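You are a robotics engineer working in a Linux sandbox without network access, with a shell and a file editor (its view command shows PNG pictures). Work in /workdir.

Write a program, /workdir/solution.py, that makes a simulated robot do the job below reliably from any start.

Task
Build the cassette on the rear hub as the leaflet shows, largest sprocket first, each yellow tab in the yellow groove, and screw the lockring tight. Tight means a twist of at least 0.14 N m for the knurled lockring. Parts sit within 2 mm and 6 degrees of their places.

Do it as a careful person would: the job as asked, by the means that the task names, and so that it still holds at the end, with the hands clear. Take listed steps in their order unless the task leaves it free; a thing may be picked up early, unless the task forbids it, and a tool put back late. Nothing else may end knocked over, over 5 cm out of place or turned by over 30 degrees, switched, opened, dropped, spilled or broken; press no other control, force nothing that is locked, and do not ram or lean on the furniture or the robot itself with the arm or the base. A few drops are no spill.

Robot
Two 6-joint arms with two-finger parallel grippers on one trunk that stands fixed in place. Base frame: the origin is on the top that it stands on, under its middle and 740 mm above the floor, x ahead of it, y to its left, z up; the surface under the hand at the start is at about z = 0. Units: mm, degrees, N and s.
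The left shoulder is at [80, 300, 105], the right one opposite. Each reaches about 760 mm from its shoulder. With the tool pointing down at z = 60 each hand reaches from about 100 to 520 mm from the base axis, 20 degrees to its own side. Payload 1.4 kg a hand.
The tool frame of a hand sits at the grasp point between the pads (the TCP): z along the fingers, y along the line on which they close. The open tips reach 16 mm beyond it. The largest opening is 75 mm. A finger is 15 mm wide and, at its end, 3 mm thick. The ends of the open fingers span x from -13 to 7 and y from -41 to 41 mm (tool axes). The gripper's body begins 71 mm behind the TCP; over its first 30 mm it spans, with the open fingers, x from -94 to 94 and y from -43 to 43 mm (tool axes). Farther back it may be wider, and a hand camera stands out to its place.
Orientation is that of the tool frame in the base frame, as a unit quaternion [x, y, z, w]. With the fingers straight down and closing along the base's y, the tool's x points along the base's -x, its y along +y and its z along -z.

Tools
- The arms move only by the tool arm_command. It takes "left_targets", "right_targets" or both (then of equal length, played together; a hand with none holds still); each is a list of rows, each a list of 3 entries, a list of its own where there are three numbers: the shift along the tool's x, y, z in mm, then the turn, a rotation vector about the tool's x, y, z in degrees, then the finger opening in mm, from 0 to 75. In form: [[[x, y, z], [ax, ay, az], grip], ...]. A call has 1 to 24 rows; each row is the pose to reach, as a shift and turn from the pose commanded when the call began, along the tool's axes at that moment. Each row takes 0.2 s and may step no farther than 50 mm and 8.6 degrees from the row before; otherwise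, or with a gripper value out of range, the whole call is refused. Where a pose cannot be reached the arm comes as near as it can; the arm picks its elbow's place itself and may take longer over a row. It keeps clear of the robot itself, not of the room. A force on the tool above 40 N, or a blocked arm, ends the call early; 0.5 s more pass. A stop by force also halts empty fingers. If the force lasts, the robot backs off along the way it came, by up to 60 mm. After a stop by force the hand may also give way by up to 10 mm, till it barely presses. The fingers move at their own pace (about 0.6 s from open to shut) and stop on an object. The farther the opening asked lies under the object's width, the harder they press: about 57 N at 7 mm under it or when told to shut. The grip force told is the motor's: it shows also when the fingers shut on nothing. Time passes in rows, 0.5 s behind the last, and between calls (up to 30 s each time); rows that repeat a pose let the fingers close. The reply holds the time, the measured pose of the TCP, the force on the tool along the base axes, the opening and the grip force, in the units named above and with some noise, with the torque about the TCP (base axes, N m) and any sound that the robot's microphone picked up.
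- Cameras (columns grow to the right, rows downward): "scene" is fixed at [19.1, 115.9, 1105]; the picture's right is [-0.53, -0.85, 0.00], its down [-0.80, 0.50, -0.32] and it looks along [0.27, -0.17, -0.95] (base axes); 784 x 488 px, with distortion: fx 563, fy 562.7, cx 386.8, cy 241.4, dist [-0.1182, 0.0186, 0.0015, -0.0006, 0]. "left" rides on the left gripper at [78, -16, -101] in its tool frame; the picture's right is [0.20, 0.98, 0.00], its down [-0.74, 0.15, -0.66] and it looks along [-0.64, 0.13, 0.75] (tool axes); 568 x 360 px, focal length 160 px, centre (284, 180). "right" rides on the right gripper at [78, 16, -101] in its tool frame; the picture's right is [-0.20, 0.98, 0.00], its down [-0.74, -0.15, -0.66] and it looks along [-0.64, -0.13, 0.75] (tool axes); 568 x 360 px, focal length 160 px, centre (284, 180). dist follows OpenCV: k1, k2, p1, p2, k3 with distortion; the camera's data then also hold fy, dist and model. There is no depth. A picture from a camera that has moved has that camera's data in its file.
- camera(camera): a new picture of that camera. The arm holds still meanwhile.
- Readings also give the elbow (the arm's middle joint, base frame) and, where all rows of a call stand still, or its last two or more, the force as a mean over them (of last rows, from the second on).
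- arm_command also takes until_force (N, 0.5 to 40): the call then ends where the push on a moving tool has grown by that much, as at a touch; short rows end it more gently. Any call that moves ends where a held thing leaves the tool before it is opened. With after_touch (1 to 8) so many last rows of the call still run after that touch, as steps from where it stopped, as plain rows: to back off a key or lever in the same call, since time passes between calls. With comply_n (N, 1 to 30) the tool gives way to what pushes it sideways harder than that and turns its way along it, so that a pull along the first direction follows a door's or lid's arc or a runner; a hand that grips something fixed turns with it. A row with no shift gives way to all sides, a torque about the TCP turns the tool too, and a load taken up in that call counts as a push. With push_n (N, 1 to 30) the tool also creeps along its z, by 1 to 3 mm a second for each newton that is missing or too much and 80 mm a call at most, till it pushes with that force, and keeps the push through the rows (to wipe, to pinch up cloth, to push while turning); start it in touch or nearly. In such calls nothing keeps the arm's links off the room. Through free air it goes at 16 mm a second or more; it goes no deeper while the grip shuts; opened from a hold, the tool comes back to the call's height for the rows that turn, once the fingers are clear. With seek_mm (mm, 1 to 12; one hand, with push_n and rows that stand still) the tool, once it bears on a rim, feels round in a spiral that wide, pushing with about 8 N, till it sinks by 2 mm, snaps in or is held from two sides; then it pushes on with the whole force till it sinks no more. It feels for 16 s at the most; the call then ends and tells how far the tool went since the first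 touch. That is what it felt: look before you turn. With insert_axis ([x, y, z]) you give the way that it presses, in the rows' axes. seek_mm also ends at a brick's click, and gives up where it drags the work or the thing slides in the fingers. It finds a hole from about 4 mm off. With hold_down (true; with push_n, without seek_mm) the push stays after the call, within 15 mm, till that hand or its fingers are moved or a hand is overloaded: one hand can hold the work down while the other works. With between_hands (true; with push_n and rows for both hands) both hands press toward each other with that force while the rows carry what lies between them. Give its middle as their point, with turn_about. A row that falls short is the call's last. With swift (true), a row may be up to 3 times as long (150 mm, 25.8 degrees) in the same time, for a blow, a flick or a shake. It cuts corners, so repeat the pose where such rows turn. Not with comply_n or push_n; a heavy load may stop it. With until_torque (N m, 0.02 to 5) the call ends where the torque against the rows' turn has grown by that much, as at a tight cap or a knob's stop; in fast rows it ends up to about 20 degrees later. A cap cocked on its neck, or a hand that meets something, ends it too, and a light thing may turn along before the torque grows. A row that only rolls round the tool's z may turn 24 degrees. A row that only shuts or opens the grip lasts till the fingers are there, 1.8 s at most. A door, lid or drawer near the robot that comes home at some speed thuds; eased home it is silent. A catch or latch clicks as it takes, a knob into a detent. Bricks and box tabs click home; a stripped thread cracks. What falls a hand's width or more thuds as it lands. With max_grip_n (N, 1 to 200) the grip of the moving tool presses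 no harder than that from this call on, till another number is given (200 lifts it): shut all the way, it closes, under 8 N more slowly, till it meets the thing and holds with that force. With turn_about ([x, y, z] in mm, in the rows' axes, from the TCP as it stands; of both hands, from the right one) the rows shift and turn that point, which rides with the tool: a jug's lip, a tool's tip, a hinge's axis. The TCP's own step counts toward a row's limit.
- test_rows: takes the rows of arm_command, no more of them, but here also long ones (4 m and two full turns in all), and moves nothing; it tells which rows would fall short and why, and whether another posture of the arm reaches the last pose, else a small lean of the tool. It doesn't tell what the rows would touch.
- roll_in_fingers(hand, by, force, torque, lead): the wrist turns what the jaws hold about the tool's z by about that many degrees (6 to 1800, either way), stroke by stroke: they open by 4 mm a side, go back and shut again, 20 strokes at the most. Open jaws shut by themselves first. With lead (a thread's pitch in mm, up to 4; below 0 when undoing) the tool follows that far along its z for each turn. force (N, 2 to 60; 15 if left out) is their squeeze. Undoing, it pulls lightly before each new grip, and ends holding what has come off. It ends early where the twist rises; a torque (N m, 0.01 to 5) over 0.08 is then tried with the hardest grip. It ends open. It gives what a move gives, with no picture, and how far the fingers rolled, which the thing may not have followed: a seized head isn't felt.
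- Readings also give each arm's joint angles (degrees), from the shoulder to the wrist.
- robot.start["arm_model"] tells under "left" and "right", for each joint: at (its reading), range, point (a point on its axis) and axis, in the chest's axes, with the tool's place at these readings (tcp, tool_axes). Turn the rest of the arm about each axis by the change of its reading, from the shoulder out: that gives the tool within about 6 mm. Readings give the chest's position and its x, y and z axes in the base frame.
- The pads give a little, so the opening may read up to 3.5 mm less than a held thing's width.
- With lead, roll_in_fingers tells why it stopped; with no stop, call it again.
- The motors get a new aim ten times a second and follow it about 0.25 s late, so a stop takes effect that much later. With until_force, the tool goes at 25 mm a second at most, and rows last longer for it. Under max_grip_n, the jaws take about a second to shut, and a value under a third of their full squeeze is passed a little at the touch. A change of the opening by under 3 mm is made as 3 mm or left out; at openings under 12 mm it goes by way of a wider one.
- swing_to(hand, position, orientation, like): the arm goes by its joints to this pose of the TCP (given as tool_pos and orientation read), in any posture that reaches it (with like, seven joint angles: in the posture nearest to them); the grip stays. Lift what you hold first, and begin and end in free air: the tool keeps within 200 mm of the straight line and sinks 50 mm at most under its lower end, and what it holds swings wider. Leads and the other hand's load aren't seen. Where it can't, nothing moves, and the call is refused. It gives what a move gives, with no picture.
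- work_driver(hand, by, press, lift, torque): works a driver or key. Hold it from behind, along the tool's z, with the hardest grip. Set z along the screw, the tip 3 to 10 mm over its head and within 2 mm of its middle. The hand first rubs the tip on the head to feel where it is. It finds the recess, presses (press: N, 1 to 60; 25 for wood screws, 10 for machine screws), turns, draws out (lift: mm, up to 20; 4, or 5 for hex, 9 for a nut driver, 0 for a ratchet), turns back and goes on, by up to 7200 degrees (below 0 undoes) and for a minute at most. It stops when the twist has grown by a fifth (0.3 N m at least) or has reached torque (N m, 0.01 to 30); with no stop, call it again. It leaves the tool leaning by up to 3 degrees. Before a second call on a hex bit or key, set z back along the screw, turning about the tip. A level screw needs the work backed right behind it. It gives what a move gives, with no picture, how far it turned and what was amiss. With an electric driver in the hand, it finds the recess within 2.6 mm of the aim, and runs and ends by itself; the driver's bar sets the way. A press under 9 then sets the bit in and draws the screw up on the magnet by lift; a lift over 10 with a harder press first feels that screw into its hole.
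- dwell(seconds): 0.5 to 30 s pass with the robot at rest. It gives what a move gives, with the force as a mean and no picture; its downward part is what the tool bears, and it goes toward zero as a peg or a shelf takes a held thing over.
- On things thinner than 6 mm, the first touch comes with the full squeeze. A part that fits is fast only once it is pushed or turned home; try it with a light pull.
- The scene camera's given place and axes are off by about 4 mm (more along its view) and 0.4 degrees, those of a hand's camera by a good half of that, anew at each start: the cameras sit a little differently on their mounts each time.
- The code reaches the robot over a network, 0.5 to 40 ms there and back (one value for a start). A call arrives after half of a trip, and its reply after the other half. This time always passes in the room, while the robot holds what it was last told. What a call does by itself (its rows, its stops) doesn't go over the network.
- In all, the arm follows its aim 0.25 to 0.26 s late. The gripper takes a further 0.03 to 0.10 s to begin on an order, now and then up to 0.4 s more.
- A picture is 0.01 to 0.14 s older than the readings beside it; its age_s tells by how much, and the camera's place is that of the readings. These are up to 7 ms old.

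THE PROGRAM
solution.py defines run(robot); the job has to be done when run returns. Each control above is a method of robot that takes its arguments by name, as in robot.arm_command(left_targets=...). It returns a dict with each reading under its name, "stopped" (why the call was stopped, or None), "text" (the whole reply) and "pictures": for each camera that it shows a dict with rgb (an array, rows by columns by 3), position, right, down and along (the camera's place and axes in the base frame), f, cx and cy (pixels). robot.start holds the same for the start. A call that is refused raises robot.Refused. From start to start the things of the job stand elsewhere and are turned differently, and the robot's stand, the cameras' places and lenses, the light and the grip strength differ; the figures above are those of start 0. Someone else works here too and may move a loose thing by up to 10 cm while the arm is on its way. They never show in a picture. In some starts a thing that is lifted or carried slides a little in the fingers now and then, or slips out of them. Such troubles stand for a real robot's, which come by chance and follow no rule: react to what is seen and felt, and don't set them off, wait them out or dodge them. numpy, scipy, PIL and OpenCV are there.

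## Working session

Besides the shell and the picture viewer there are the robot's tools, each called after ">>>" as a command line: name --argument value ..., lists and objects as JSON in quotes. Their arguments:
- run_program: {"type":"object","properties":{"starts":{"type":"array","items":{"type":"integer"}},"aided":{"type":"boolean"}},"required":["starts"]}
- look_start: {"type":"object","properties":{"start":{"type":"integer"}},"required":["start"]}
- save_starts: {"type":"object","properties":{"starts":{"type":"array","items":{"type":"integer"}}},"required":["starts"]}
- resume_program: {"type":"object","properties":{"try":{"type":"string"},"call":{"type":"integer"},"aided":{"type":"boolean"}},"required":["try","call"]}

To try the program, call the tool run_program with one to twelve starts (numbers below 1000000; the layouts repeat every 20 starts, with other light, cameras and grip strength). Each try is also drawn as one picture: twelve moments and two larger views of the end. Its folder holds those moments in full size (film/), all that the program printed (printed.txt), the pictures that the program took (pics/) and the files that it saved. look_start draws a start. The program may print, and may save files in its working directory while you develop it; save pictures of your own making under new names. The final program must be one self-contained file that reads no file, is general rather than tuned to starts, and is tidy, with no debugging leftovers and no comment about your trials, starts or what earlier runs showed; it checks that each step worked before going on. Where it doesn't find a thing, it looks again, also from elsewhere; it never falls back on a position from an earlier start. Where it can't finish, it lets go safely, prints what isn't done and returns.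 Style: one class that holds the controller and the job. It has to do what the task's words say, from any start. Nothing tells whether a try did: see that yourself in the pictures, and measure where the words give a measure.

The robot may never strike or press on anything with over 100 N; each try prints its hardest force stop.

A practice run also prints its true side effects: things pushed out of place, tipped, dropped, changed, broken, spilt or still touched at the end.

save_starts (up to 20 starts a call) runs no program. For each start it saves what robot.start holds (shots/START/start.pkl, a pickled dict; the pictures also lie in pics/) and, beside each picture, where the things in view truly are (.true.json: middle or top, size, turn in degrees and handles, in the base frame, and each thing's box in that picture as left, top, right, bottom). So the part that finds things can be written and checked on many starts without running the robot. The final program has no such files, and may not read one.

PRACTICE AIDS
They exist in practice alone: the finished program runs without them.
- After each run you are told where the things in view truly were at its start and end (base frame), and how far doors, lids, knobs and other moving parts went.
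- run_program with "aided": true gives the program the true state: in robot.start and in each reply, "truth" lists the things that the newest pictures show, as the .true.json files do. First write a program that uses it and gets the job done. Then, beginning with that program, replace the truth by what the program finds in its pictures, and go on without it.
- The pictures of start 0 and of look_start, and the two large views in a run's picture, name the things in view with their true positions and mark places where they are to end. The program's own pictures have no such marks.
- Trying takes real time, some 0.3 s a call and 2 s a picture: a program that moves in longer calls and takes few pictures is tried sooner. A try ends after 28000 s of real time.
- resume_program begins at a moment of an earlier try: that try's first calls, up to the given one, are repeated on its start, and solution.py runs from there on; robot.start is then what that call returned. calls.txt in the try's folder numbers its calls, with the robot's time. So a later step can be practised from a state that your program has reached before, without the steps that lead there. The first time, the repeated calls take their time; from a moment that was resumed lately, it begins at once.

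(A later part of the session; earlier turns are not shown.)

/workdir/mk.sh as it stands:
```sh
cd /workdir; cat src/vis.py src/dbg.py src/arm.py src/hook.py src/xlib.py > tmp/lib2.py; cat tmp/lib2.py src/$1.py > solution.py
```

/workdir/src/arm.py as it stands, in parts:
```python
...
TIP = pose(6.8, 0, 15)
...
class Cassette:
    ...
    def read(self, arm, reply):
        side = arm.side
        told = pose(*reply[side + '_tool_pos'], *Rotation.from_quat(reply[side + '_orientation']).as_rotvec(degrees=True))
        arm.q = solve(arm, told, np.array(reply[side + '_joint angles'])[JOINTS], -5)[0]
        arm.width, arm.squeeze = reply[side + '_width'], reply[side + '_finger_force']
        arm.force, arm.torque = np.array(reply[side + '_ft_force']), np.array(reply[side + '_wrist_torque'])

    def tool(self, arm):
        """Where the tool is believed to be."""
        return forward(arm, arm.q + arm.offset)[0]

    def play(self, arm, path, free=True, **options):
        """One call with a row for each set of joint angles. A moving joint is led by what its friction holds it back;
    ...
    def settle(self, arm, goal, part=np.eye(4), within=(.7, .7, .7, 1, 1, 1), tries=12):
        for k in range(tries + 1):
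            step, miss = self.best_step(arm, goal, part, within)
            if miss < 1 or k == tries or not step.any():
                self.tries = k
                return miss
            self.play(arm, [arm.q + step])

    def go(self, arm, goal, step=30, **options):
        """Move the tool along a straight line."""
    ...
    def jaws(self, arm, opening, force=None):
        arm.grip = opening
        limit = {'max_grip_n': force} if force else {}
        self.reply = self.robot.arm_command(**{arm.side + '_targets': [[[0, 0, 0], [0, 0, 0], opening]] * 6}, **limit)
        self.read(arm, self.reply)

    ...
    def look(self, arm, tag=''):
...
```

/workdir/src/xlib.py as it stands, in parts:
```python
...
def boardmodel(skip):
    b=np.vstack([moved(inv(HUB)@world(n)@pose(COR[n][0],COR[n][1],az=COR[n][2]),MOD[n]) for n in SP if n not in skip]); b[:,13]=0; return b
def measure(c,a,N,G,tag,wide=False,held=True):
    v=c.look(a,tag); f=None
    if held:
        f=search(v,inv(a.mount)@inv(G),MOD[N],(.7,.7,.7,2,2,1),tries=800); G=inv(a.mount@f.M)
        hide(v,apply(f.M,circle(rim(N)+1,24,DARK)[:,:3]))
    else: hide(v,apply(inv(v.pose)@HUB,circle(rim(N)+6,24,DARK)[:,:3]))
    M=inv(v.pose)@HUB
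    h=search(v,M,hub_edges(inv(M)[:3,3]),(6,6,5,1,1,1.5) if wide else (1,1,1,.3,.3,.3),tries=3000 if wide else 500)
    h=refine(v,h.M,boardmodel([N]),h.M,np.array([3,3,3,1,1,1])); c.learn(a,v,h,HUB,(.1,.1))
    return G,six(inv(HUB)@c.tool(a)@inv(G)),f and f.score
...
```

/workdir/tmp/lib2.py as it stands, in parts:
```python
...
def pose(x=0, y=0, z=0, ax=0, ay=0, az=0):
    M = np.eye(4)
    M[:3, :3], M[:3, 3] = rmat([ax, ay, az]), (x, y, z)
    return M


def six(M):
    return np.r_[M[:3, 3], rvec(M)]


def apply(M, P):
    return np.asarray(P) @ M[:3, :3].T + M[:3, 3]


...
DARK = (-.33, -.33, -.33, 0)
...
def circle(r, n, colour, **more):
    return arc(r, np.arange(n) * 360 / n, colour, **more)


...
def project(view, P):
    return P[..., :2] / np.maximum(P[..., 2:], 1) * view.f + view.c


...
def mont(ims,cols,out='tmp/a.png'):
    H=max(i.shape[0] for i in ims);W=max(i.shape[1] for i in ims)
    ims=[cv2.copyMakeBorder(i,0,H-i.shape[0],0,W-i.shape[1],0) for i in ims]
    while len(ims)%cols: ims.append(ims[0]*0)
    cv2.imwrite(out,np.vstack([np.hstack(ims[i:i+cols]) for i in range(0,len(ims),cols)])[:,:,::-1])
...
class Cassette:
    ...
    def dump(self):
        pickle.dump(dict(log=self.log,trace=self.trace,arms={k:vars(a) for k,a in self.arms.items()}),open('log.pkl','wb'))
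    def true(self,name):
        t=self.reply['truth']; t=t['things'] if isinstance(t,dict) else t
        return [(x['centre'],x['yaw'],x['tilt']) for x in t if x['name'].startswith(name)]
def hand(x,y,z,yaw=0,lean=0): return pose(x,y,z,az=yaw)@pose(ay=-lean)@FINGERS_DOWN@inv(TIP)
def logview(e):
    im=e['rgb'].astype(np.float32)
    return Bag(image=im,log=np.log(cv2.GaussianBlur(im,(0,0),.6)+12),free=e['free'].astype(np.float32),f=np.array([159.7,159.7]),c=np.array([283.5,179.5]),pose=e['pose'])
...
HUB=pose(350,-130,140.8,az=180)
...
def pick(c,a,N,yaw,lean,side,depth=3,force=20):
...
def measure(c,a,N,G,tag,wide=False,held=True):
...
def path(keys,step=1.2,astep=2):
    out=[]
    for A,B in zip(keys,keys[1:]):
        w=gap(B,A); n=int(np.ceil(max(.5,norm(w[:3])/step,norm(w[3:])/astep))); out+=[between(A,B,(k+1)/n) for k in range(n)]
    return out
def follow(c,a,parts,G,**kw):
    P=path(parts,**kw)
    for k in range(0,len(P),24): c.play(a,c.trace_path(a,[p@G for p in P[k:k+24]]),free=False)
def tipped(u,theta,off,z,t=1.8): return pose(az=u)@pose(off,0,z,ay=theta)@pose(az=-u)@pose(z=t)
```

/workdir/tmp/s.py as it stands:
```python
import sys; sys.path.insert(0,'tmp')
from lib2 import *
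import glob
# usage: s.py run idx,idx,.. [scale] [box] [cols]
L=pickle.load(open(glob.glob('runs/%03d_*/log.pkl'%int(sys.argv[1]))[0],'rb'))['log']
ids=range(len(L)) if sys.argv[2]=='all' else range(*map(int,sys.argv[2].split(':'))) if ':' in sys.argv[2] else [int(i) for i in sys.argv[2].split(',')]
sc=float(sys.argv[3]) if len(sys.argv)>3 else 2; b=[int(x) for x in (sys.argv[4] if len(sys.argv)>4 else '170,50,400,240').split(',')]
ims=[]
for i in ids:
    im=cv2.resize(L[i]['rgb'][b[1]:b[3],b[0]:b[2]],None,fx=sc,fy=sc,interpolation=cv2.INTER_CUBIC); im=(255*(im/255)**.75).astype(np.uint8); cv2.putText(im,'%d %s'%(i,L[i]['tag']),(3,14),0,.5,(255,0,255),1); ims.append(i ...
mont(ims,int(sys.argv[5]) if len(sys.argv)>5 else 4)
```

View /workdir/tmp/a.png

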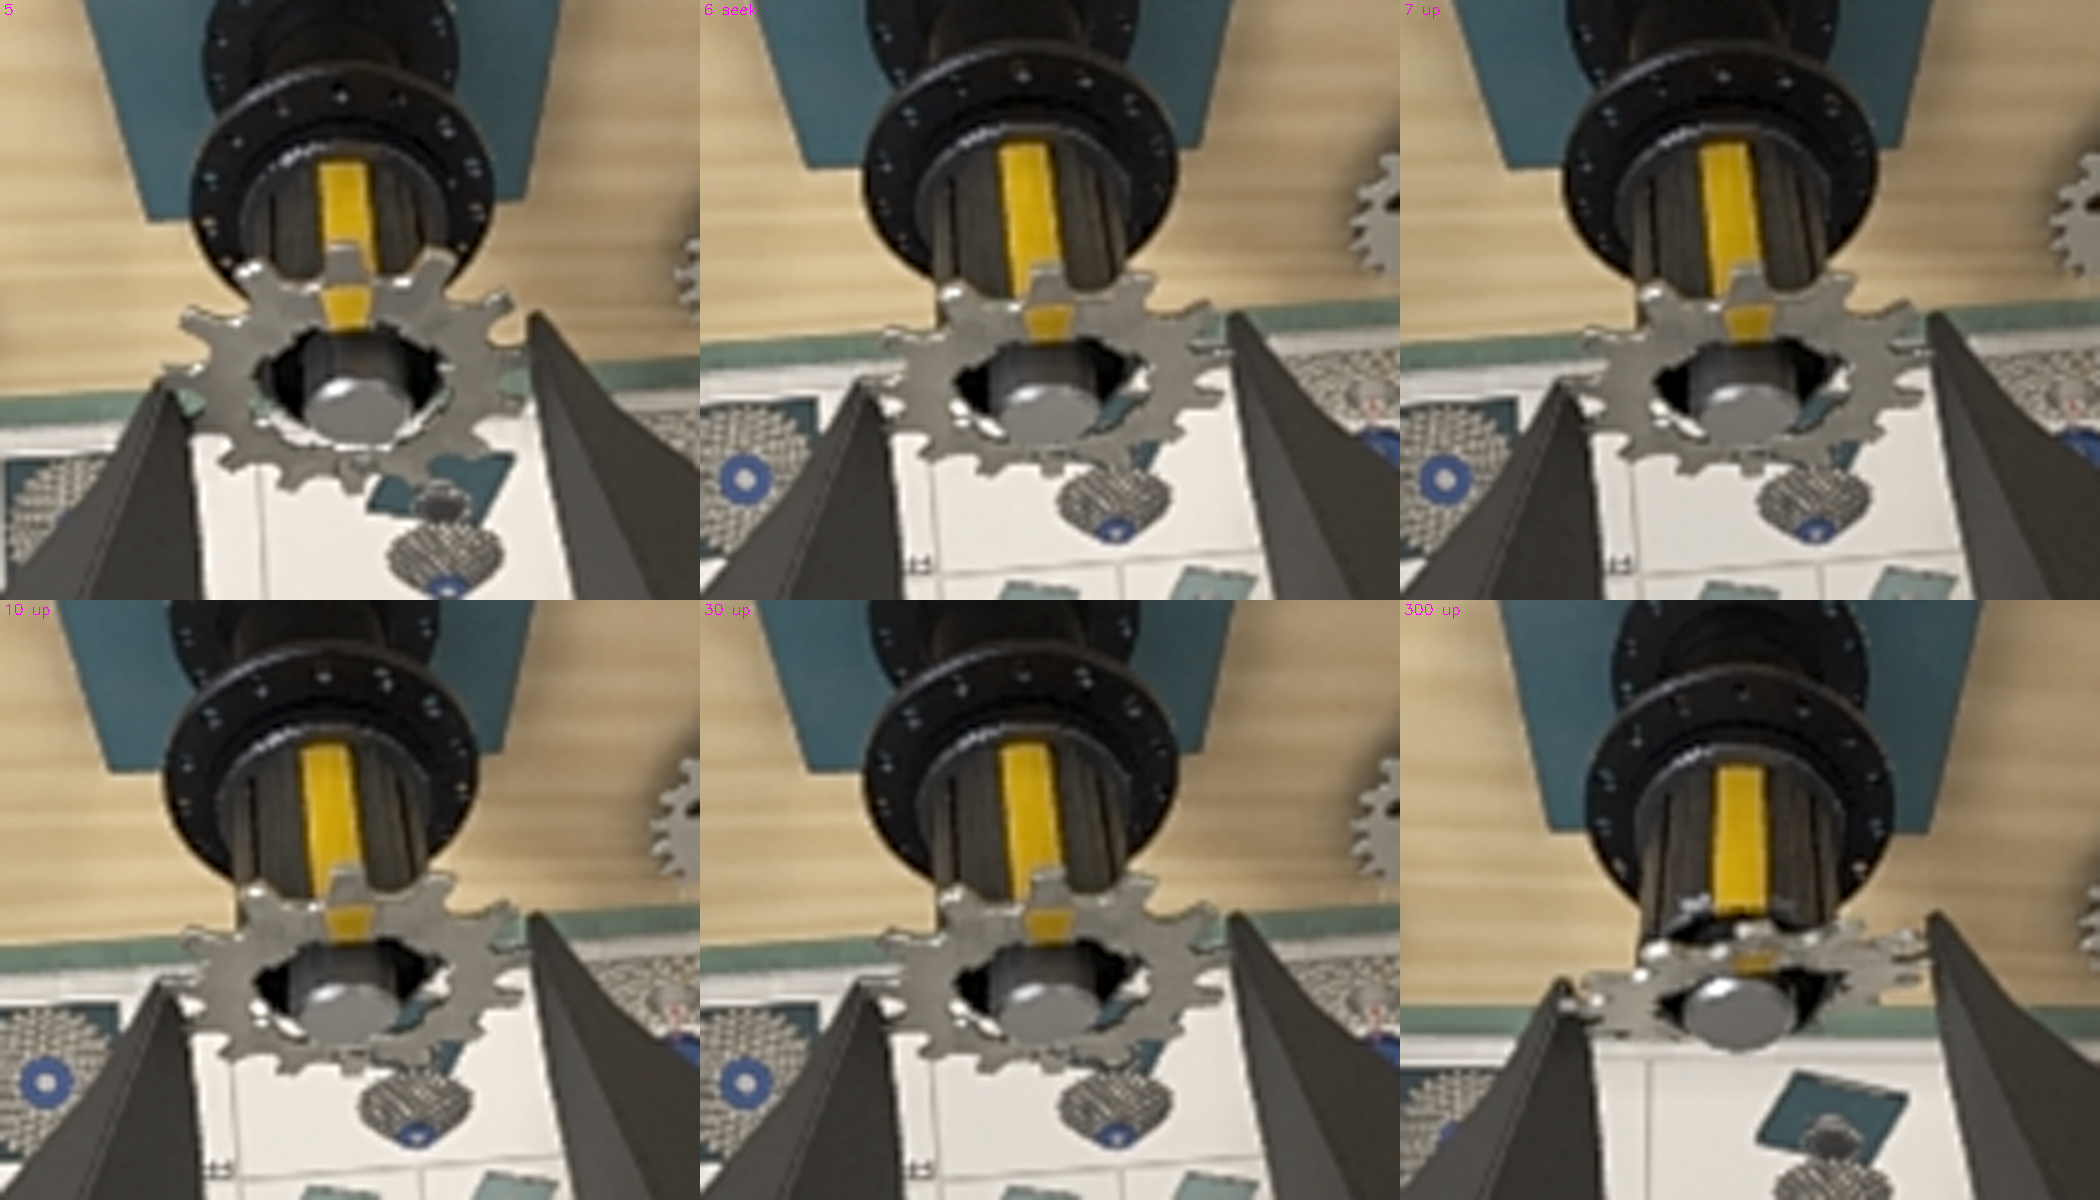

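```bash
cd /workdir
python - <<'EOF'
import sys; sys.path.insert(0,'tmp')
from lib2 import *
import glob
D=pickle.load(open(glob.glob('runs/008_*/log.pkl')[0],'rb')); L=D['log']
C=pickle.load(open('tmp/cams8.pkl','rb')); print(type(C),len(C),len(L))
for i,e in enumerate(L):
    p=apply(inv(HUB),e['pose'][:3,3]); print(i,e['tag'],e['side'],p.round(0),norm(p).round(0),e['width'])
EOF
cat tmp/t19.py | head -60
```

```text
<class 'list'> 22 22
0  right [114.  48. 141.] 187.0 74.9
1  right [112.  48. 101.] 158.0 74.9
2  right [91. 40. 80.] 127.0 74.9
3  right [124.  54.  37.] 140.0 74.9
4  right [144. 124.  43.] 194.0 74.9
5  right [ 11. 175. 100.] 202.0 74.9
6  right [127. -33. 117.] 176.0 74.9
7  right [ 21. 155.  33.] 160.0 74.9
8  right [ 67. 196. -15.] 208.0 74.9
9  right [103. 244.  43.] 268.0 74.9
10  right [ 24. 261.   3.] 262.0 74.9
11  right [ 89. 203.  24.] 223.0 74.9
12  left [  14. -350.   18.] 350.0 74.9
13  left [  13. -420.  -27.] 421.0 74.9
14  left [ 123. -343.   23.] 365.0 74.9
15  left [ 135. -304.  -37.] 335.0 74.9
16  left [  15. -230.   -0.] 230.0 74.9
17  left [ 118. -208.  109.] 262.0 74.9
18  left [ 86. -97.  79.] 152.0 74.9
19  left [  92. -107.   35.] 145.0 74.9
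20  left [ 79. -82.  74.] 135.0 74.9
21  left [ 133. -129.   52.] 193.0 74.9
import sys; sys.path.insert(0,'tmp')
from lib2 import *
L=pickle.load(open('runs/012_start0/log.pkl','rb'))['log']; N=14; D=[]
cor=dict(zip(SP,[[0.1,.15,.01],[.29,-.16,.03],[.03,-.05,.1],[.33,.15,.07],[0,0,0],[-.25,-.24,.03],[.02,.21,-.11],[.03,.09,-.08],[-.28,-.38,-.09]]))
board=np.vstack([moved(inv(HUB)@world(n)@pose(cor[n][0],cor[n][1],az=cor[n][2]),MOD[n]) for n in (22,24,26,28,12,16,20)]); board[:,13]=0
for e in L[6:30]:
    t=e['truth']; t=t['things'] if isinstance(t,dict) else t; t=[x for x in t if x['name'].startswith('fourteen')]
    t=t[0]; W=pose(*t['centre'],az=t['yaw']-90)@pose(z=.9); v=logview(e)
    f=search(v,inv(v.pose)@W,MOD[N],(1.5,1.5,1.5,1,1,1),tries=1000); hide(v,apply(f.M,circle(rim(N)+1,24,DARK)[:,:3])); M=inv(v.pose)@HUB
    hm=hub_edges(inv(M)[:3,3]); h=search(v,M,hm,(1,1,1,.3,.3,.3),tries=500)
    b=refine(v,h.M,board,h.M,np.array([5,5,5,2,2,2]))
    D.append(np.r_[six(inv(b.M)@h.M),six(inv(b.M)@f.M)-six(inv(HUB)@W),h.swell,f.swell,b.swell,b.score])
D=np.array(D); print(len(D),D.mean(0),D.std(0),sep='\n')
v.free[:]=1
mont([draw(v,f.M,MOD[N],8,20),draw(v,b.M,hm,5,20,.6),draw(v,h.M,hm,5,20,.6)],3)
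```

```bash
cd /workdir && cat > tmp/t32.py <<'EOF'
import sys; sys.path.insert(0,'tmp')
from lib2 import *
import glob
L=pickle.load(open(glob.glob('runs/008_*/log.pkl')[0],'rb'))['log']; C=pickle.load(open('tmp/cams8.pkl','rb'))
ims=[]
for i in (2,3,8,19,20,10):
    v=logview(L[i]); P=C[i]; M=inv(P)@HUB
    c=project(v,apply(M,[0,0,-3.])); sc=int(round(14*norm(M[:3,3])/130)); r=int(330/sc)
    x0,y0=int(c[0])-r,int(c[1])-r
    im=cv2.getRectSubPix(L[i]['rgb'],(2*r,2*r),(x0+r-.5,y0+r-.5)); im=cv2.resize((255*(im/255)**.55).astype(np.uint8),None,fx=sc,fy=sc,interpolation=cv2.INTER_CUBIC)
    for R,z,col in ((8.5,9.2,(255,0,255)),(15.8,0,(255,0,0)),(17.4,-1.8,(0,255,0))):
        for u in project(v,apply(M,circle(R,36,DARK,z=z)[:,:3])): cv2.circle(im,tuple(np.round((u-[x0,y0]+.5)*sc-.5).astype(int).tolist()),1,col,-1)
    ims.append(im)
mont(ims,3)
EOF
python tmp/t32.py
```

```text
(no output)
```

View /workdir/tmp/a.png

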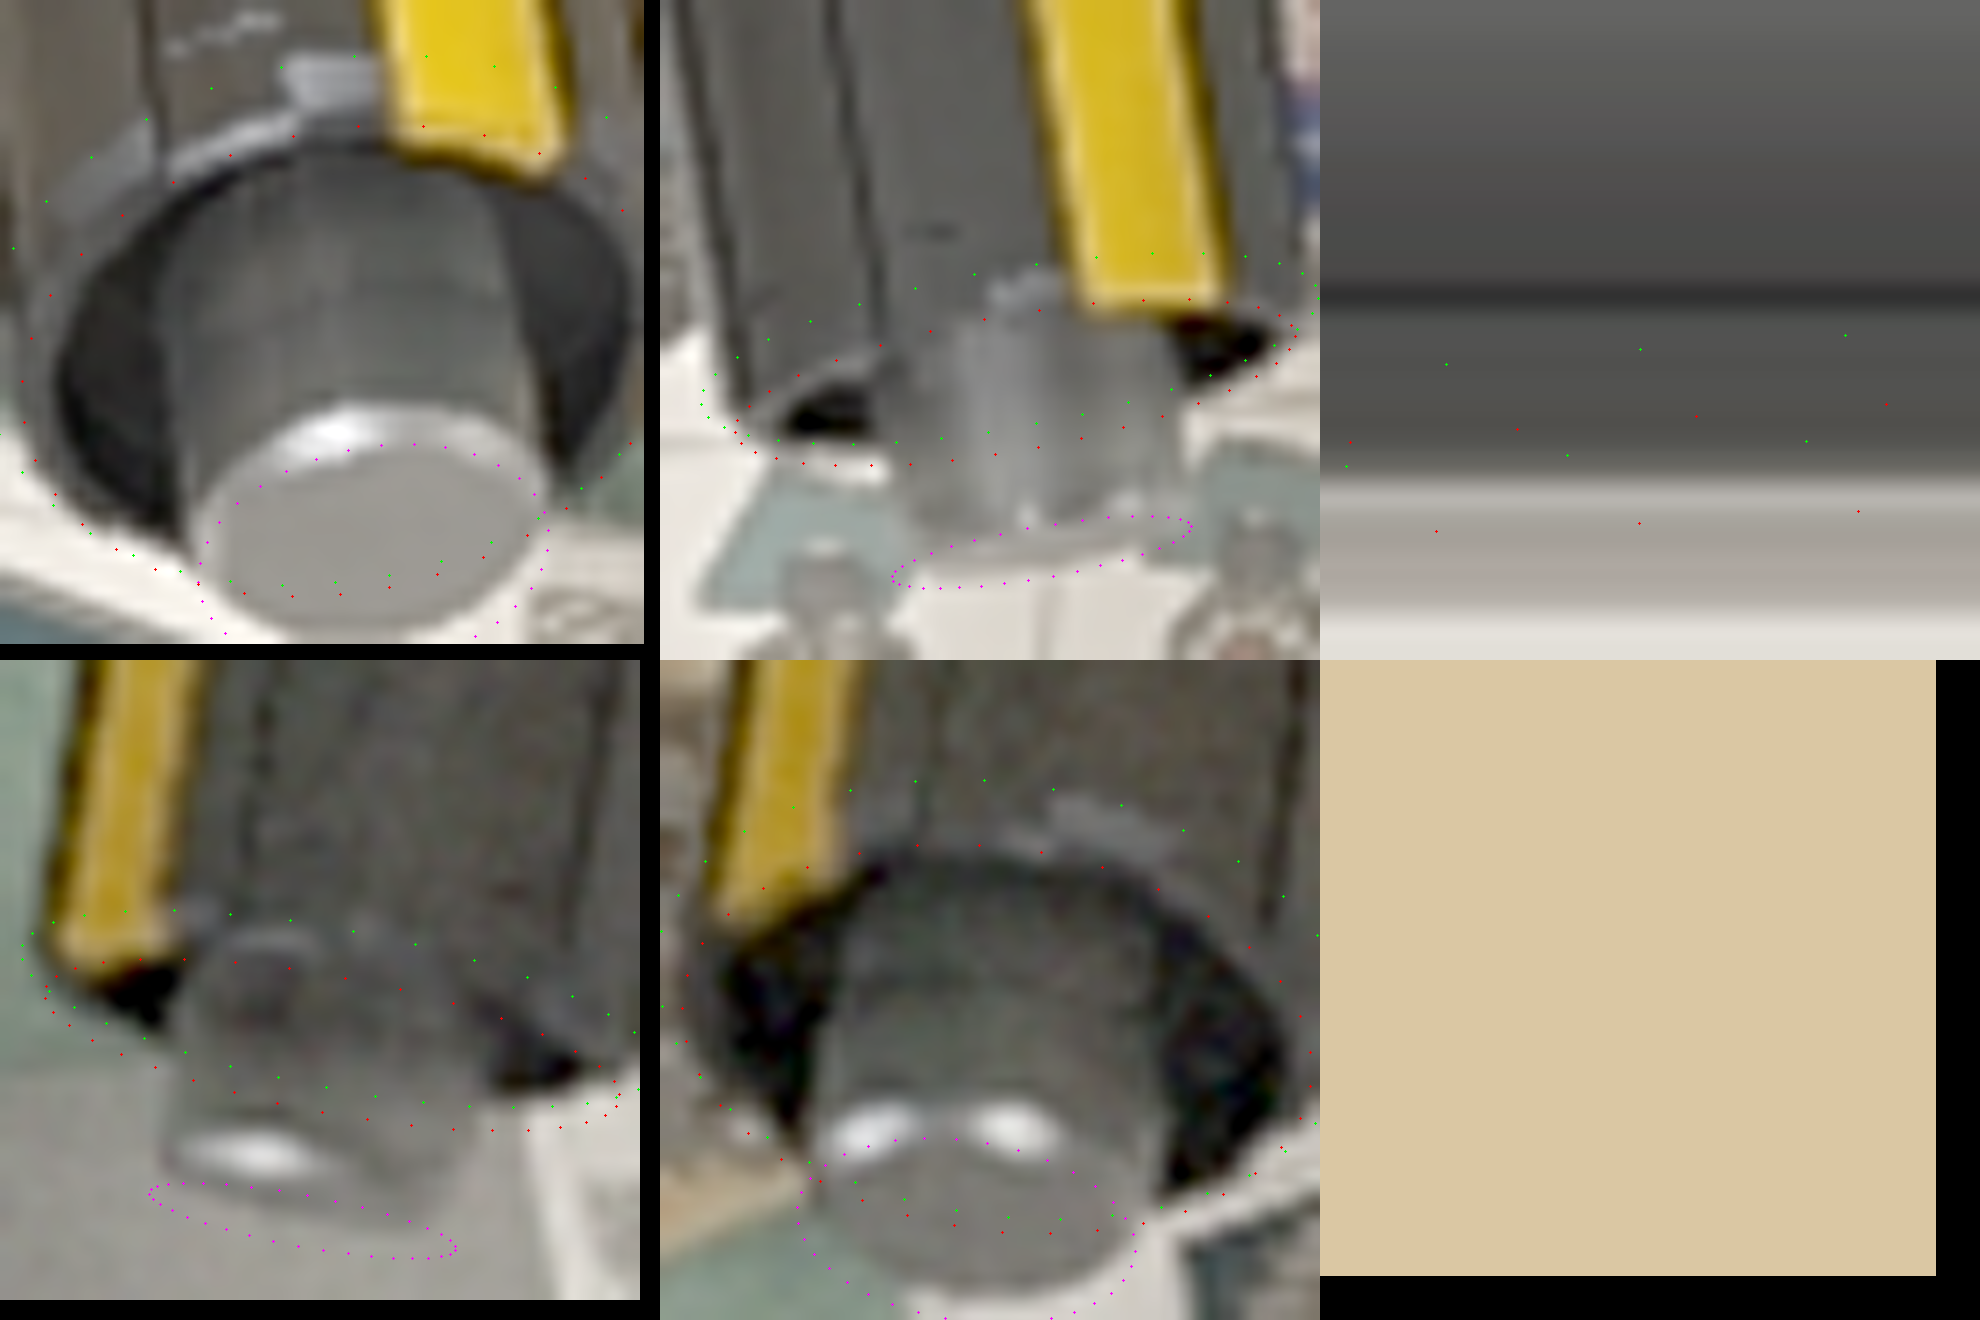

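```bash
cd /workdir && cut -c1-200 runs/012_start0/printed.txt | tail -32; python tmp/s.py 17 8,36,23,40 8 235,105,335,190 2
```

```text
see 14 0.83 0.22 [ 0.08 -0.09 -0.22 -0.01 -0.49  0.02]
see 14 0.85 0.22 [-0.05  0.22  0.08 -0.   -0.07  0.15]
at [ 1.32  0.06  0.76 -0.06  0.21  0.08]
width 60.0 56.9 14.836640967211832
inhand 0.86 0.25 [ 0.63 -0.08  0.57 -0.83 -0.51 -0.15]
inhand 0.8 0.24 [ 0.75 -0.04  0.59 -0.37 -0.07  0.13]
tip in part [-5.94 -0.18 -5.75]
(0, 0, 0) from [ 1.  -0.3  2.5 -0.2] to [ 0.5 -0.   1.8 -0.6  0.1  0.2] slip [-0.3 -0.1 -0.3 -0.1 -1.   0.1] F [2. 1. 7.] 0.77
(0, 0, 0) from [-2.3  1.   4.8 -0.4] to [-0.3 -0.9  2.  -0.4 -0.4  0.4] slip [-0.3 -0.1 -0.1  0.3 -1.6 -0. ] F [2. 2. 4.] 0.76
(1.5, 0, 0) from [2.4 1.3 5.4 0.1] to [ 2.5 -1.2  1.3 -0.4  0.3  0. ] slip [-0.2  0.  -0.2  0.1  0.  -0.1] F [-2. -3.  6.] 0.76
(-1.5, 0, 0) from [-0.3 -1.   2.5  0. ] to [-0.1  0.8  1.7 -0.6  0.1 -0.1] slip [-0.3  0.  -0.2  0.1 -0.7 -0.2] F [2. 1. 7.] 0.81
(0, 1.5, 0) from [ 1.9  1.1  2.5 -0.4] to [ 1.8  2.1  2.  -0.7  1.  -0. ] slip [ 0.1 -0.   0.1 -0.2 -0.   0.1] F [2. 2. 4.] 0.79
(0, -1.5, 0) from [-0.5 -0.7  3.5 -0.3] to [ 0.1 -1.9  1.7 -0.2  0.6  0.3] slip [-0.4  0.  -0.4  0.2 -0.6  0. ] F [2. 2. 6.] 0.79
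(3, 0, 0) from [1.9 0.5 4.3 0.1] to [ 4.7 -0.7  1.8 -0.8  1.4 -0.1] slip [-0.2 -0.  -0.2  0.2  0.3 -0. ] F [-1. -0.  3.] 0.77
(-3, 0, 0) from [-3.9  1.4  3.8 -0. ] to [-2.   1.7  1.7 -0.2  0.4 -0.2] slip [ 0.   0.  -0.1  0.3 -0.5 -0.1] F [-2.  1.  2.] 0.79
(0, 3, 0) from [0.5 2.8 4.5 0.3] to [ 0.9  4.   2.4 -0.8  0.6 -0.4] slip [ 0.3 -0.   0.3  0.1 -0.3  0.1] F [-2.  0.  4.] 0.76
(0, 0, 3) from [0.1 0.5 3.  3.1] to [-0.2 -0.1  2.3  0.   0.4  2.6] slip [-0.2 -0.  -0.2  0.7 -0.9 -0.2] F [2. 2. 8.] 0.79
(0, 0, -3) from [-0.3  0.   7.5 -3.4] to [-0.8 -2.2  2.1 -1.   0.5 -2.5] slip [-0.3 -0.  -0.2 -0.3 -0.2  0.1] F [-1. -1.  8.] 0.75
(0, 0, 6) from [-1.3  1.   2.8  5.6] to [-1.5  1.   1.7 -0.1  0.2  6. ] slip [-0.2  0.1 -0.2  0.4 -1.2 -0. ] F [1. 1. 3.] 0.79
(0, 0, -6) from [-0.1  0.   1.9 -6.3] to [-0.1 -0.9  2.6 -0.9  0.5 -6. ] slip [ 0.4 -0.1  0.2 -0.1 -0.6  0.1] F [2. 2. 7.] 0.74
(0, 0, 12) from [-0.6  0.2  3.  12. ] to [-0.3 -0.3  2.2 -0.7  0.5 12.4] slip [-0.2 -0.1 -0.2 -0.1 -0.8  0.2] F [1. 1. 5.] 0.74
(0, 0, 20) from [ 1.   2.3  5.2 20.1] to [-0.7  0.9  1.5  0.2  0.  19.5] slip [-0.3  0.1 -0.2  0.3 -0.7 -0.1] F [-1. -2.  7.] 0.67
(0, 0, -20) from [  0.2  -0.7   6.3 -20.1] to [ -0.3  -0.2   1.9  -0.8   0.6 -19.7] slip [-0.4  0.  -0.3 -0.2 -0.1 -0. ] F [-1.  1.  3.] 0.75
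(0, 0, 40) from [ 0.1  2.3  6.1 40.1] to [ 0.2  0.9  0.   0.4  0.1 39.5] slip [-0.2  0.1 -0.4  0.3 -0.5 -0.3] F [-2. -3.  9.] 0.58
```

View /workdir/tmp/a.png

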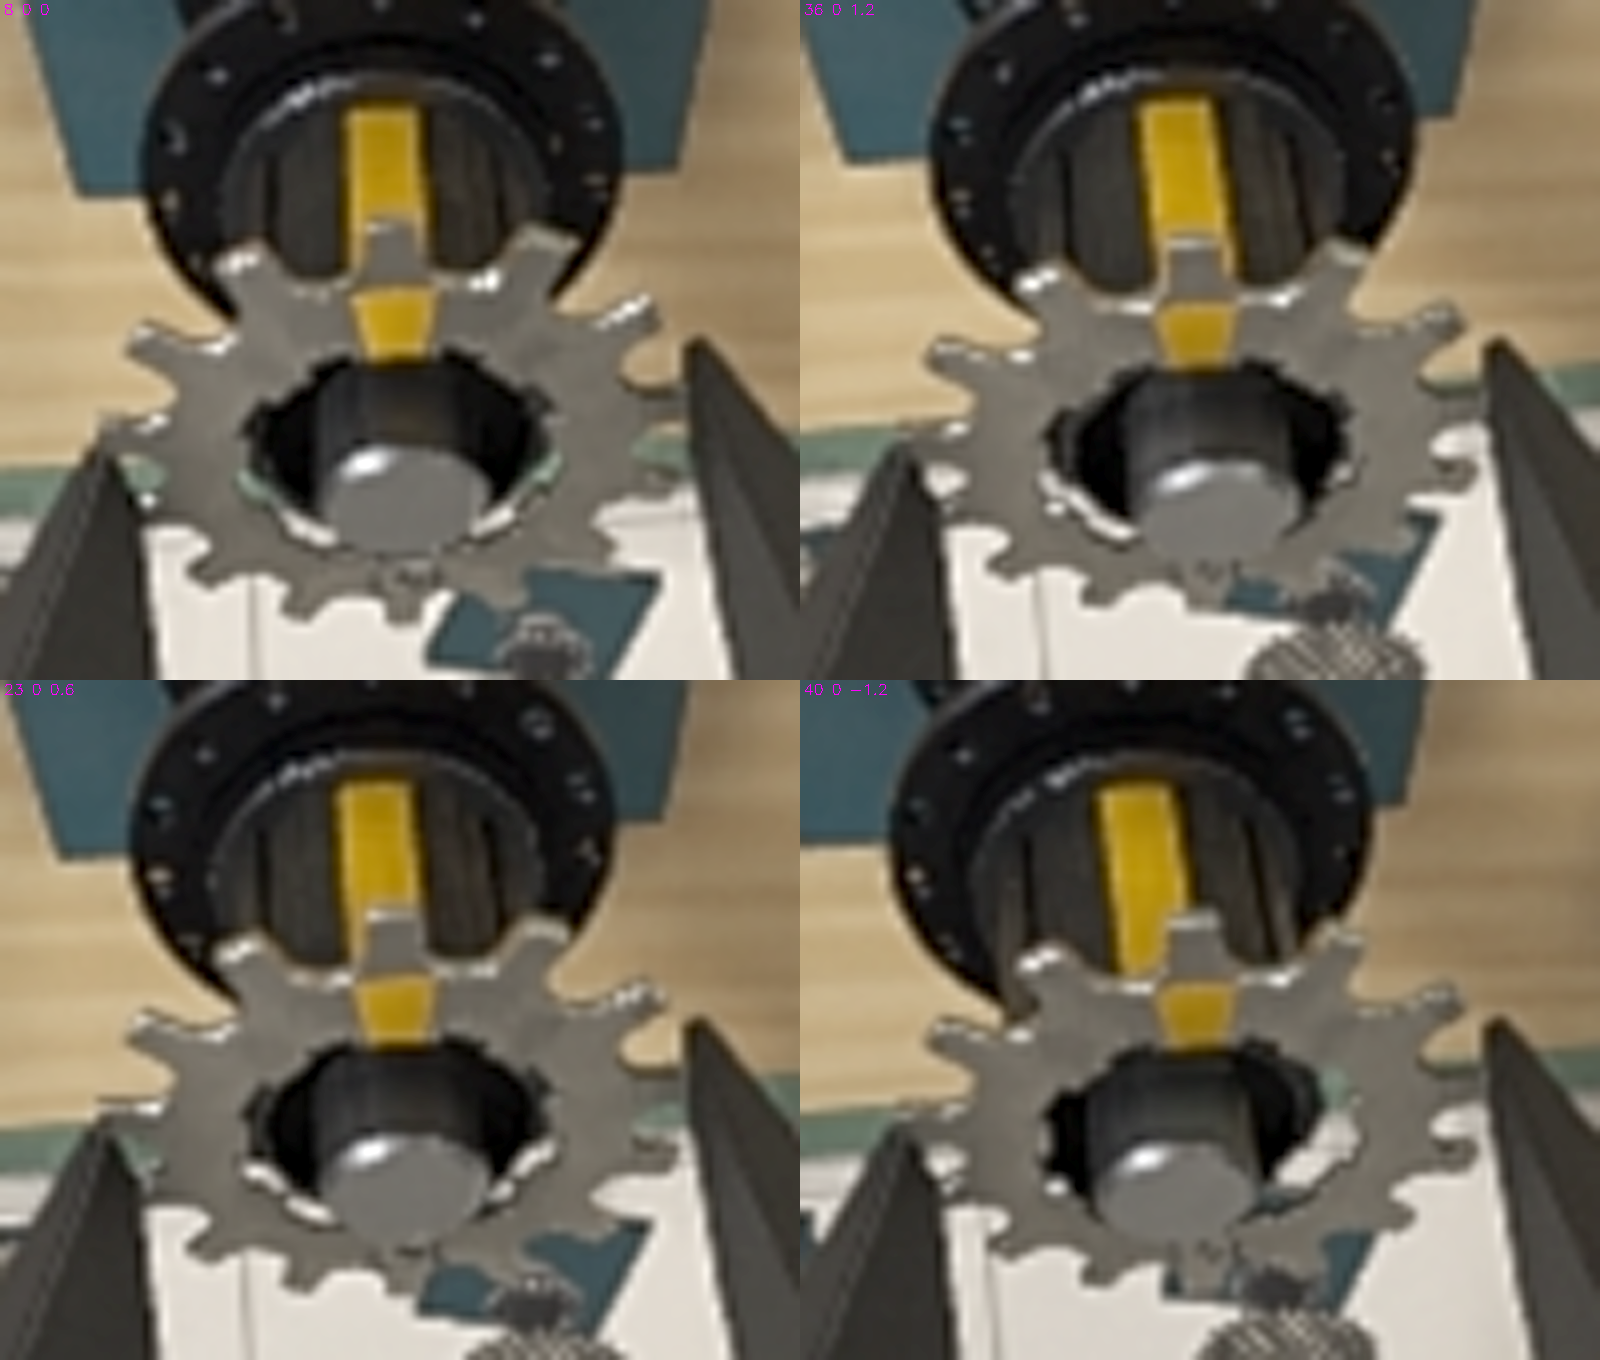

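```bash
cd /workdir && cat > src/x9.py <<'EOF'
def run(robot):
    c=Cassette(robot)
    try: test(c)
    finally: c.dump()
def test(c):
    a=c.arms['right']; N=14
    G=pick(c,a,N,10,12,0,4,200)
    c.go(a,pose(350,-290,170,az=180)@G)
    c.go(a,pose(z=25)@HUB@G); G,rel,s=measure(c,a,N,G,'above',True)
    def show(tag):
        nonlocal G
        G2,rel,s=measure(c,a,N,G,tag); print(tag,rel.round(1),'slip',six(G@inv(G2))[3:].round(0),'F',a.force.round(0),round(s,2)); G=G2; return rel,s
    P=HUB; u=0
    S=P@tipped(u,12,2.5,6); c.go(a,S@G,step=4); show('S'); c.settle(a,S,inv(G),(.7,.4,1.2,1.2,1.2,1.2))
    follow(c,a,[S,P@tipped(u,12,2.5,-2)],G); show('down')
    follow(c,a,[HUB@inv(HUB)@c.tool(a)@inv(G),P@tipped(u,12,-4,-4)],G); show('pull')
    follow(c,a,[P@tipped(u,12,-4,-4),P@tipped(u,6,-4,-6)],G); show('half')
    follow(c,a,[P@tipped(u,6,-4,-6),P@tipped(u,0,-4,-7)],G); show('level')
    follow(c,a,[P@tipped(u,0,-4,-7),P@tipped(u,0,0,-12)],G); rel,s=show('in')
    if rel[2]<-2:
        z=rel[2]-1.8
        for dx,dy,az in ((4,0,0),(-4,0,0),(0,4,0),(0,-4,0),(0,0,7),(0,0,-7)):
            c.go(a,HUB@pose(dx,dy,z+1.8,az=az)@G,step=1.5,free=False); show('push %d %d %d'%(dx,dy,az))
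EOF
sh mk.sh x9
```

```text
(no output)
```

>>> run_program --starts '[0]' --aided true

```text
start 0: the program ran to its end; ended at 39 s after 45 calls; force stops 0; side effects: cog is still touched; picture: runs/019_start0/film.png
truly, at the start (base frame, mm): twenty eight tooth sprocket middle [425.0, 185.0, 17.0], turned -82.0 degrees; cassette spacer middle [226.0, 94.0, 17.0], turned -90.0 degrees; twenty six tooth sprocket middle [428.0, -448.0, 17.0], turned -104.0 degrees; cassette spacer middle [226.0, 19.0, 17.0], turned -90.0 degrees; twenty four tooth sprocket middle [435.0, 40.0, 17.0], turned -85.0 degrees; cassette spacer middle [226.0, -56.0, 17.0], turned -90.0 degrees; twenty two tooth sprocket middle [438.0, -310.0, 17.0], turned -73.0 degrees; cassette spacer middle [226.0, -131.0, 17.0], turned -90.0 degrees; twenty tooth sprocket middle [285.0, 200.0, 17.0], turned -99.0 degrees; cassette spacer middle [226.0, -206.0, 17.0], turned -90.0 degrees; eighteen tooth sprocket middle [295.0, -465.0, 17.0], turned -78.0 degrees; cassette spacer middle [226.0, -281.0, 17.0], turned -90.0 degrees; sixteen tooth sprocket middle [310.0, 85.0, 17.0], turned -96.0 degrees; cassette spacer middle [226.0, -356.0, 17.0], turned -90.0 degrees; fourteen tooth sprocket middle [320.0, -358.0, 17.0], turned -106.0 degrees; twelve tooth sprocket middle [320.0, -8.0, 18.0], turned -80.0 degrees
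truly, at the end (base frame, mm): twenty eight tooth sprocket middle [425.0, 185.0, 17.0], turned -82.0 degrees; cassette spacer middle [226.0, 94.0, 17.0], turned -90.0 degrees; twenty six tooth sprocket middle [428.0, -448.0, 17.0], turned -104.0 degrees; cassette spacer middle [226.0, 19.0, 17.0], turned -90.0 degrees; twenty four tooth sprocket middle [435.0, 40.0, 17.0], turned -85.0 degrees; cassette spacer middle [226.0, -56.0, 17.0], turned -90.0 degrees; twenty two tooth sprocket middle [438.0, -310.0, 17.0], turned -73.0 degrees; cassette spacer middle [226.0, -131.0, 17.0], turned -90.0 degrees; twenty tooth sprocket middle [285.0, 200.0, 17.0], turned -99.0 degrees; cassette spacer middle [226.0, -206.0, 17.0], turned -90.0 degrees; eighteen tooth sprocket middle [295.0, -465.0, 17.0], turned -78.0 degrees; cassette spacer middle [226.0, -281.0, 17.0], turned -90.0 degrees; sixteen tooth sprocket middle [310.0, 85.0, 17.0], turned -96.0 degrees; cassette spacer middle [226.0, -356.0, 17.0], turned -90.0 degrees; fourteen tooth sprocket middle [350.0, -131.0, 123.0], turned -91.0 degrees; twelve tooth sprocket middle [320.0, -8.0, 18.0], turned -80.0 degrees
see 14 0.83 0.22 [ 0.13 -0.1  -0.3  -0.02 -0.62  0.03]
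see 14 0.86 0.21 [-0.11 -0.06  0.07 -0.25 -0.03 -0.1 ]
4 at [-0.45 -0.06  0.35 -0.09  0.47  0.01]
width 60.0 56.9 14.836640967211832
inhand 0.87 0.23 [0.19 0.01 0.28 0.69 0.09 0.3 ]
inhand 0.81 0.22 [ 0.69 -0.04  0.62  0.72 -0.56 -0.02]
tip in part [-4.79  0.2  -6.83]
S [ 3.1  1.9  5.  -0.8 10.6  0.1] slip [-0. -1.  0.] F [ 1. -0.  1.] 0.83
down [ 2.8  0.2  2.2  0.  12.8  0. ] slip [ 0.  1. -0.] F [ 0. -0.  3.] 0.79
pull [ 2.2  0.8  2.3  0.3 10.8  0.5] slip [-0. -1.  0.] F [-4. -3.  1.] 0.77
half [ 1.6  0.3  1.5 -0.2  5.8  0.7] slip [-0.  0.  0.] F [-4. -1.  2.] 0.74
level [-0.1  0.2 -3.7  0.8 -0.9  0. ] slip [ 0.  0. -0.] F [-1.  0.  0.] 0.82
in [  0.5  -0.2 -12.9   0.6   0.2  -0.1] slip [ 0.  1. -0.] F [0. 0. 1.] 0.75
push 4 0 0 [  0.8   0.3 -14.    0.5   0.   -0.3] slip [ 0. -0. -0.] F [2. 1. 0.] 0.77
push -4 0 0 [  0.    0.7 -12.1   0.6   0.    0.2] slip [-0.  1.  0.] F [-3. -1. -2.] 0.76
push 0 4 0 [  0.5   0.7 -15.8  -0.3  -1.6  -0. ] slip [-0. -1. -0.] F [ 1.  2. -0.] 0.75
push 0 -4 0 [  1.   -0.1 -15.2   2.   -0.3  -0.8] slip [ 1.  0. -0.] F [ 1. -1.  0.] 0.77
push 0 0 7 [  2.1   1.1 -15.1   0.8  -0.8   2.2] slip [ 0. -0. -0.] F [1. 2. 0.] 0.77
push 0 0 -7 [  1.5   1.7 -14.8   1.7   0.1  -2.6] slip [ 1.  0. -0.] F [ 1.  1. -0.] 0.78
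```

```bash
cd /workdir && python tmp/s.py 19 5:11 5.5 225,90,345,195 3
```

```text
(no output)
```

View /workdir/tmp/a.png

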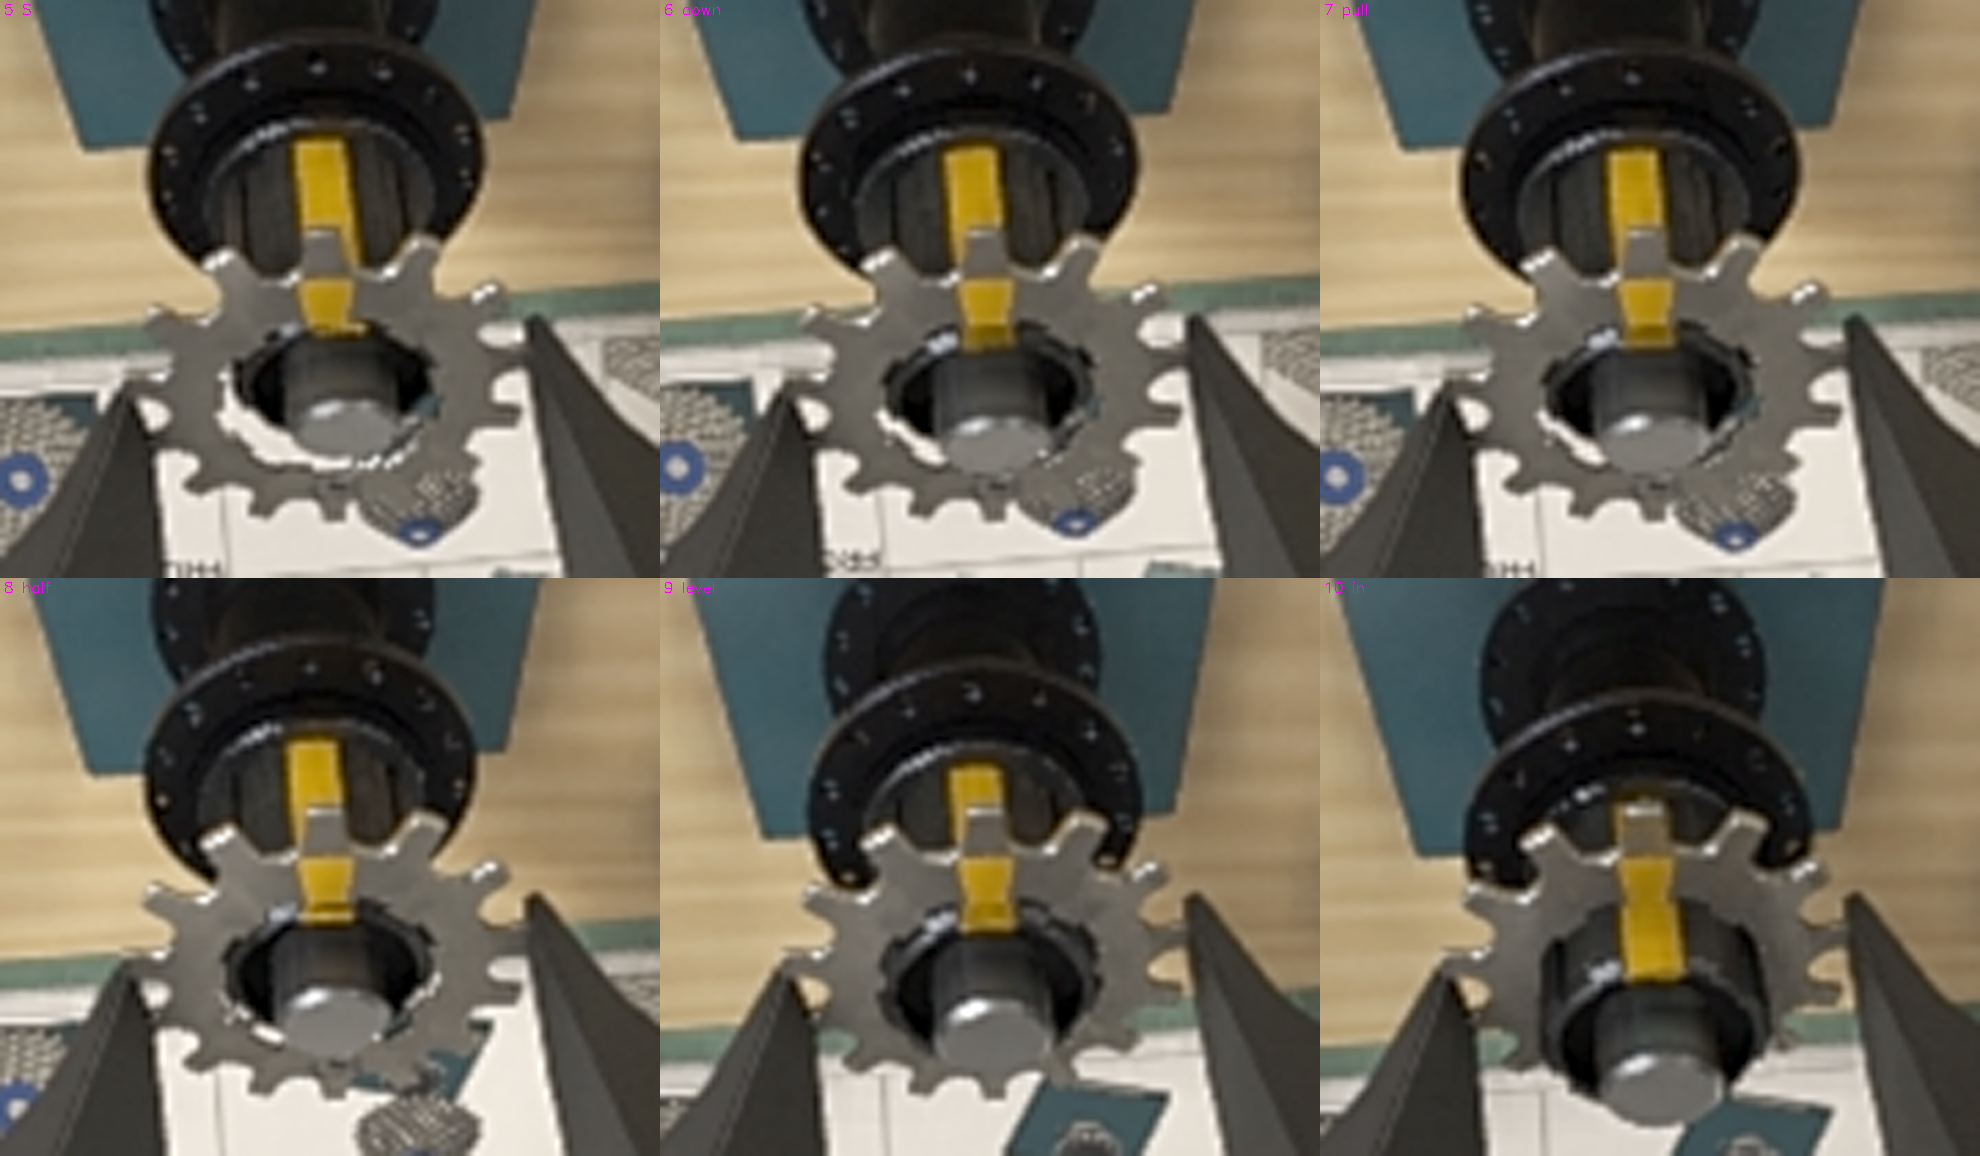

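```bash
cd /workdir
cat > src/x10.py <<'EOF'
NAME={28:'twenty eight',26:'twenty six',24:'twenty four',22:'twenty two',20:'twenty tooth',18:'eighteen',16:'sixteen',14:'fourteen',12:'twelve'}
def run(robot):
    c=Cassette(robot)
    try: test(c)
    finally: c.dump()
def test(c):
    a=c.arms['right']; gone=[]
    for N,th in ((26,10),(22,8),(18,12)):
        side=-1; yaw=10; gone.append(N)
        G=pick(c,a,N,yaw,14,side,3.2,200)
        here=c.tool(a)@inv(G); c.go(a,pose(*here[:2,3],110,az=180)@G); c.go(a,pose(340,-290,165,az=180)@G)
        c.go(a,pose(z=22)@HUB@G); G,rel,s=measure(c,a,N,G,'above',True,skip=gone)
        def show(tag):
            nonlocal G
            G2,rel,s=measure(c,a,N,G,tag,skip=gone); print(tag,rel.round(1),'tip',apply(inv(HUB)@c.tool(a)@TIP,[0,0,0]).round(1),'slip',six(G@inv(G2))[3:].round(0),'F',a.force.round(0),round(s,2)); G=G2; return rel,s
        P=HUB@pose(.5,.3,-.35); u=yaw+90*side
        S=P@tipped(u,th,2,5); c.go(a,S@G,step=4); show('S'); c.settle(a,S,inv(G),(.4,.7,1.2,1.2,1.2,1.2))
        follow(c,a,[S,P@tipped(u,th,2,-1),P@tipped(u,th,-3,-1)],G); show('pull')
        c.play(a,[a.q],free=False); show('relaxed')
        c.jaws(a,a.width+7); c.look(a,'released'); print(N,th,c.true(NAME[N]),a.width)
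        c.go(a,pose(z=22)@c.tool(a),step=4); c.look(a,'up'); t=c.true(NAME[N]); print(t)
        if t[0][0][2]>130: return
        c.go(a,hand(330,-290,160,10,20))
EOF
python - <<'EOF'
s=open('/workdir/src/xlib.py').read()
s=s.replace("def measure(c,a,N,G,tag,wide=False,held=True):","def measure(c,a,N,G,tag,wide=False,held=True,skip=()):").replace("boardmodel([N])","boardmodel([N,*skip])")
open('/workdir/src/xlib.py','w').write(s)
EOF
sh mk.sh x10
```

```text
(no output)
```

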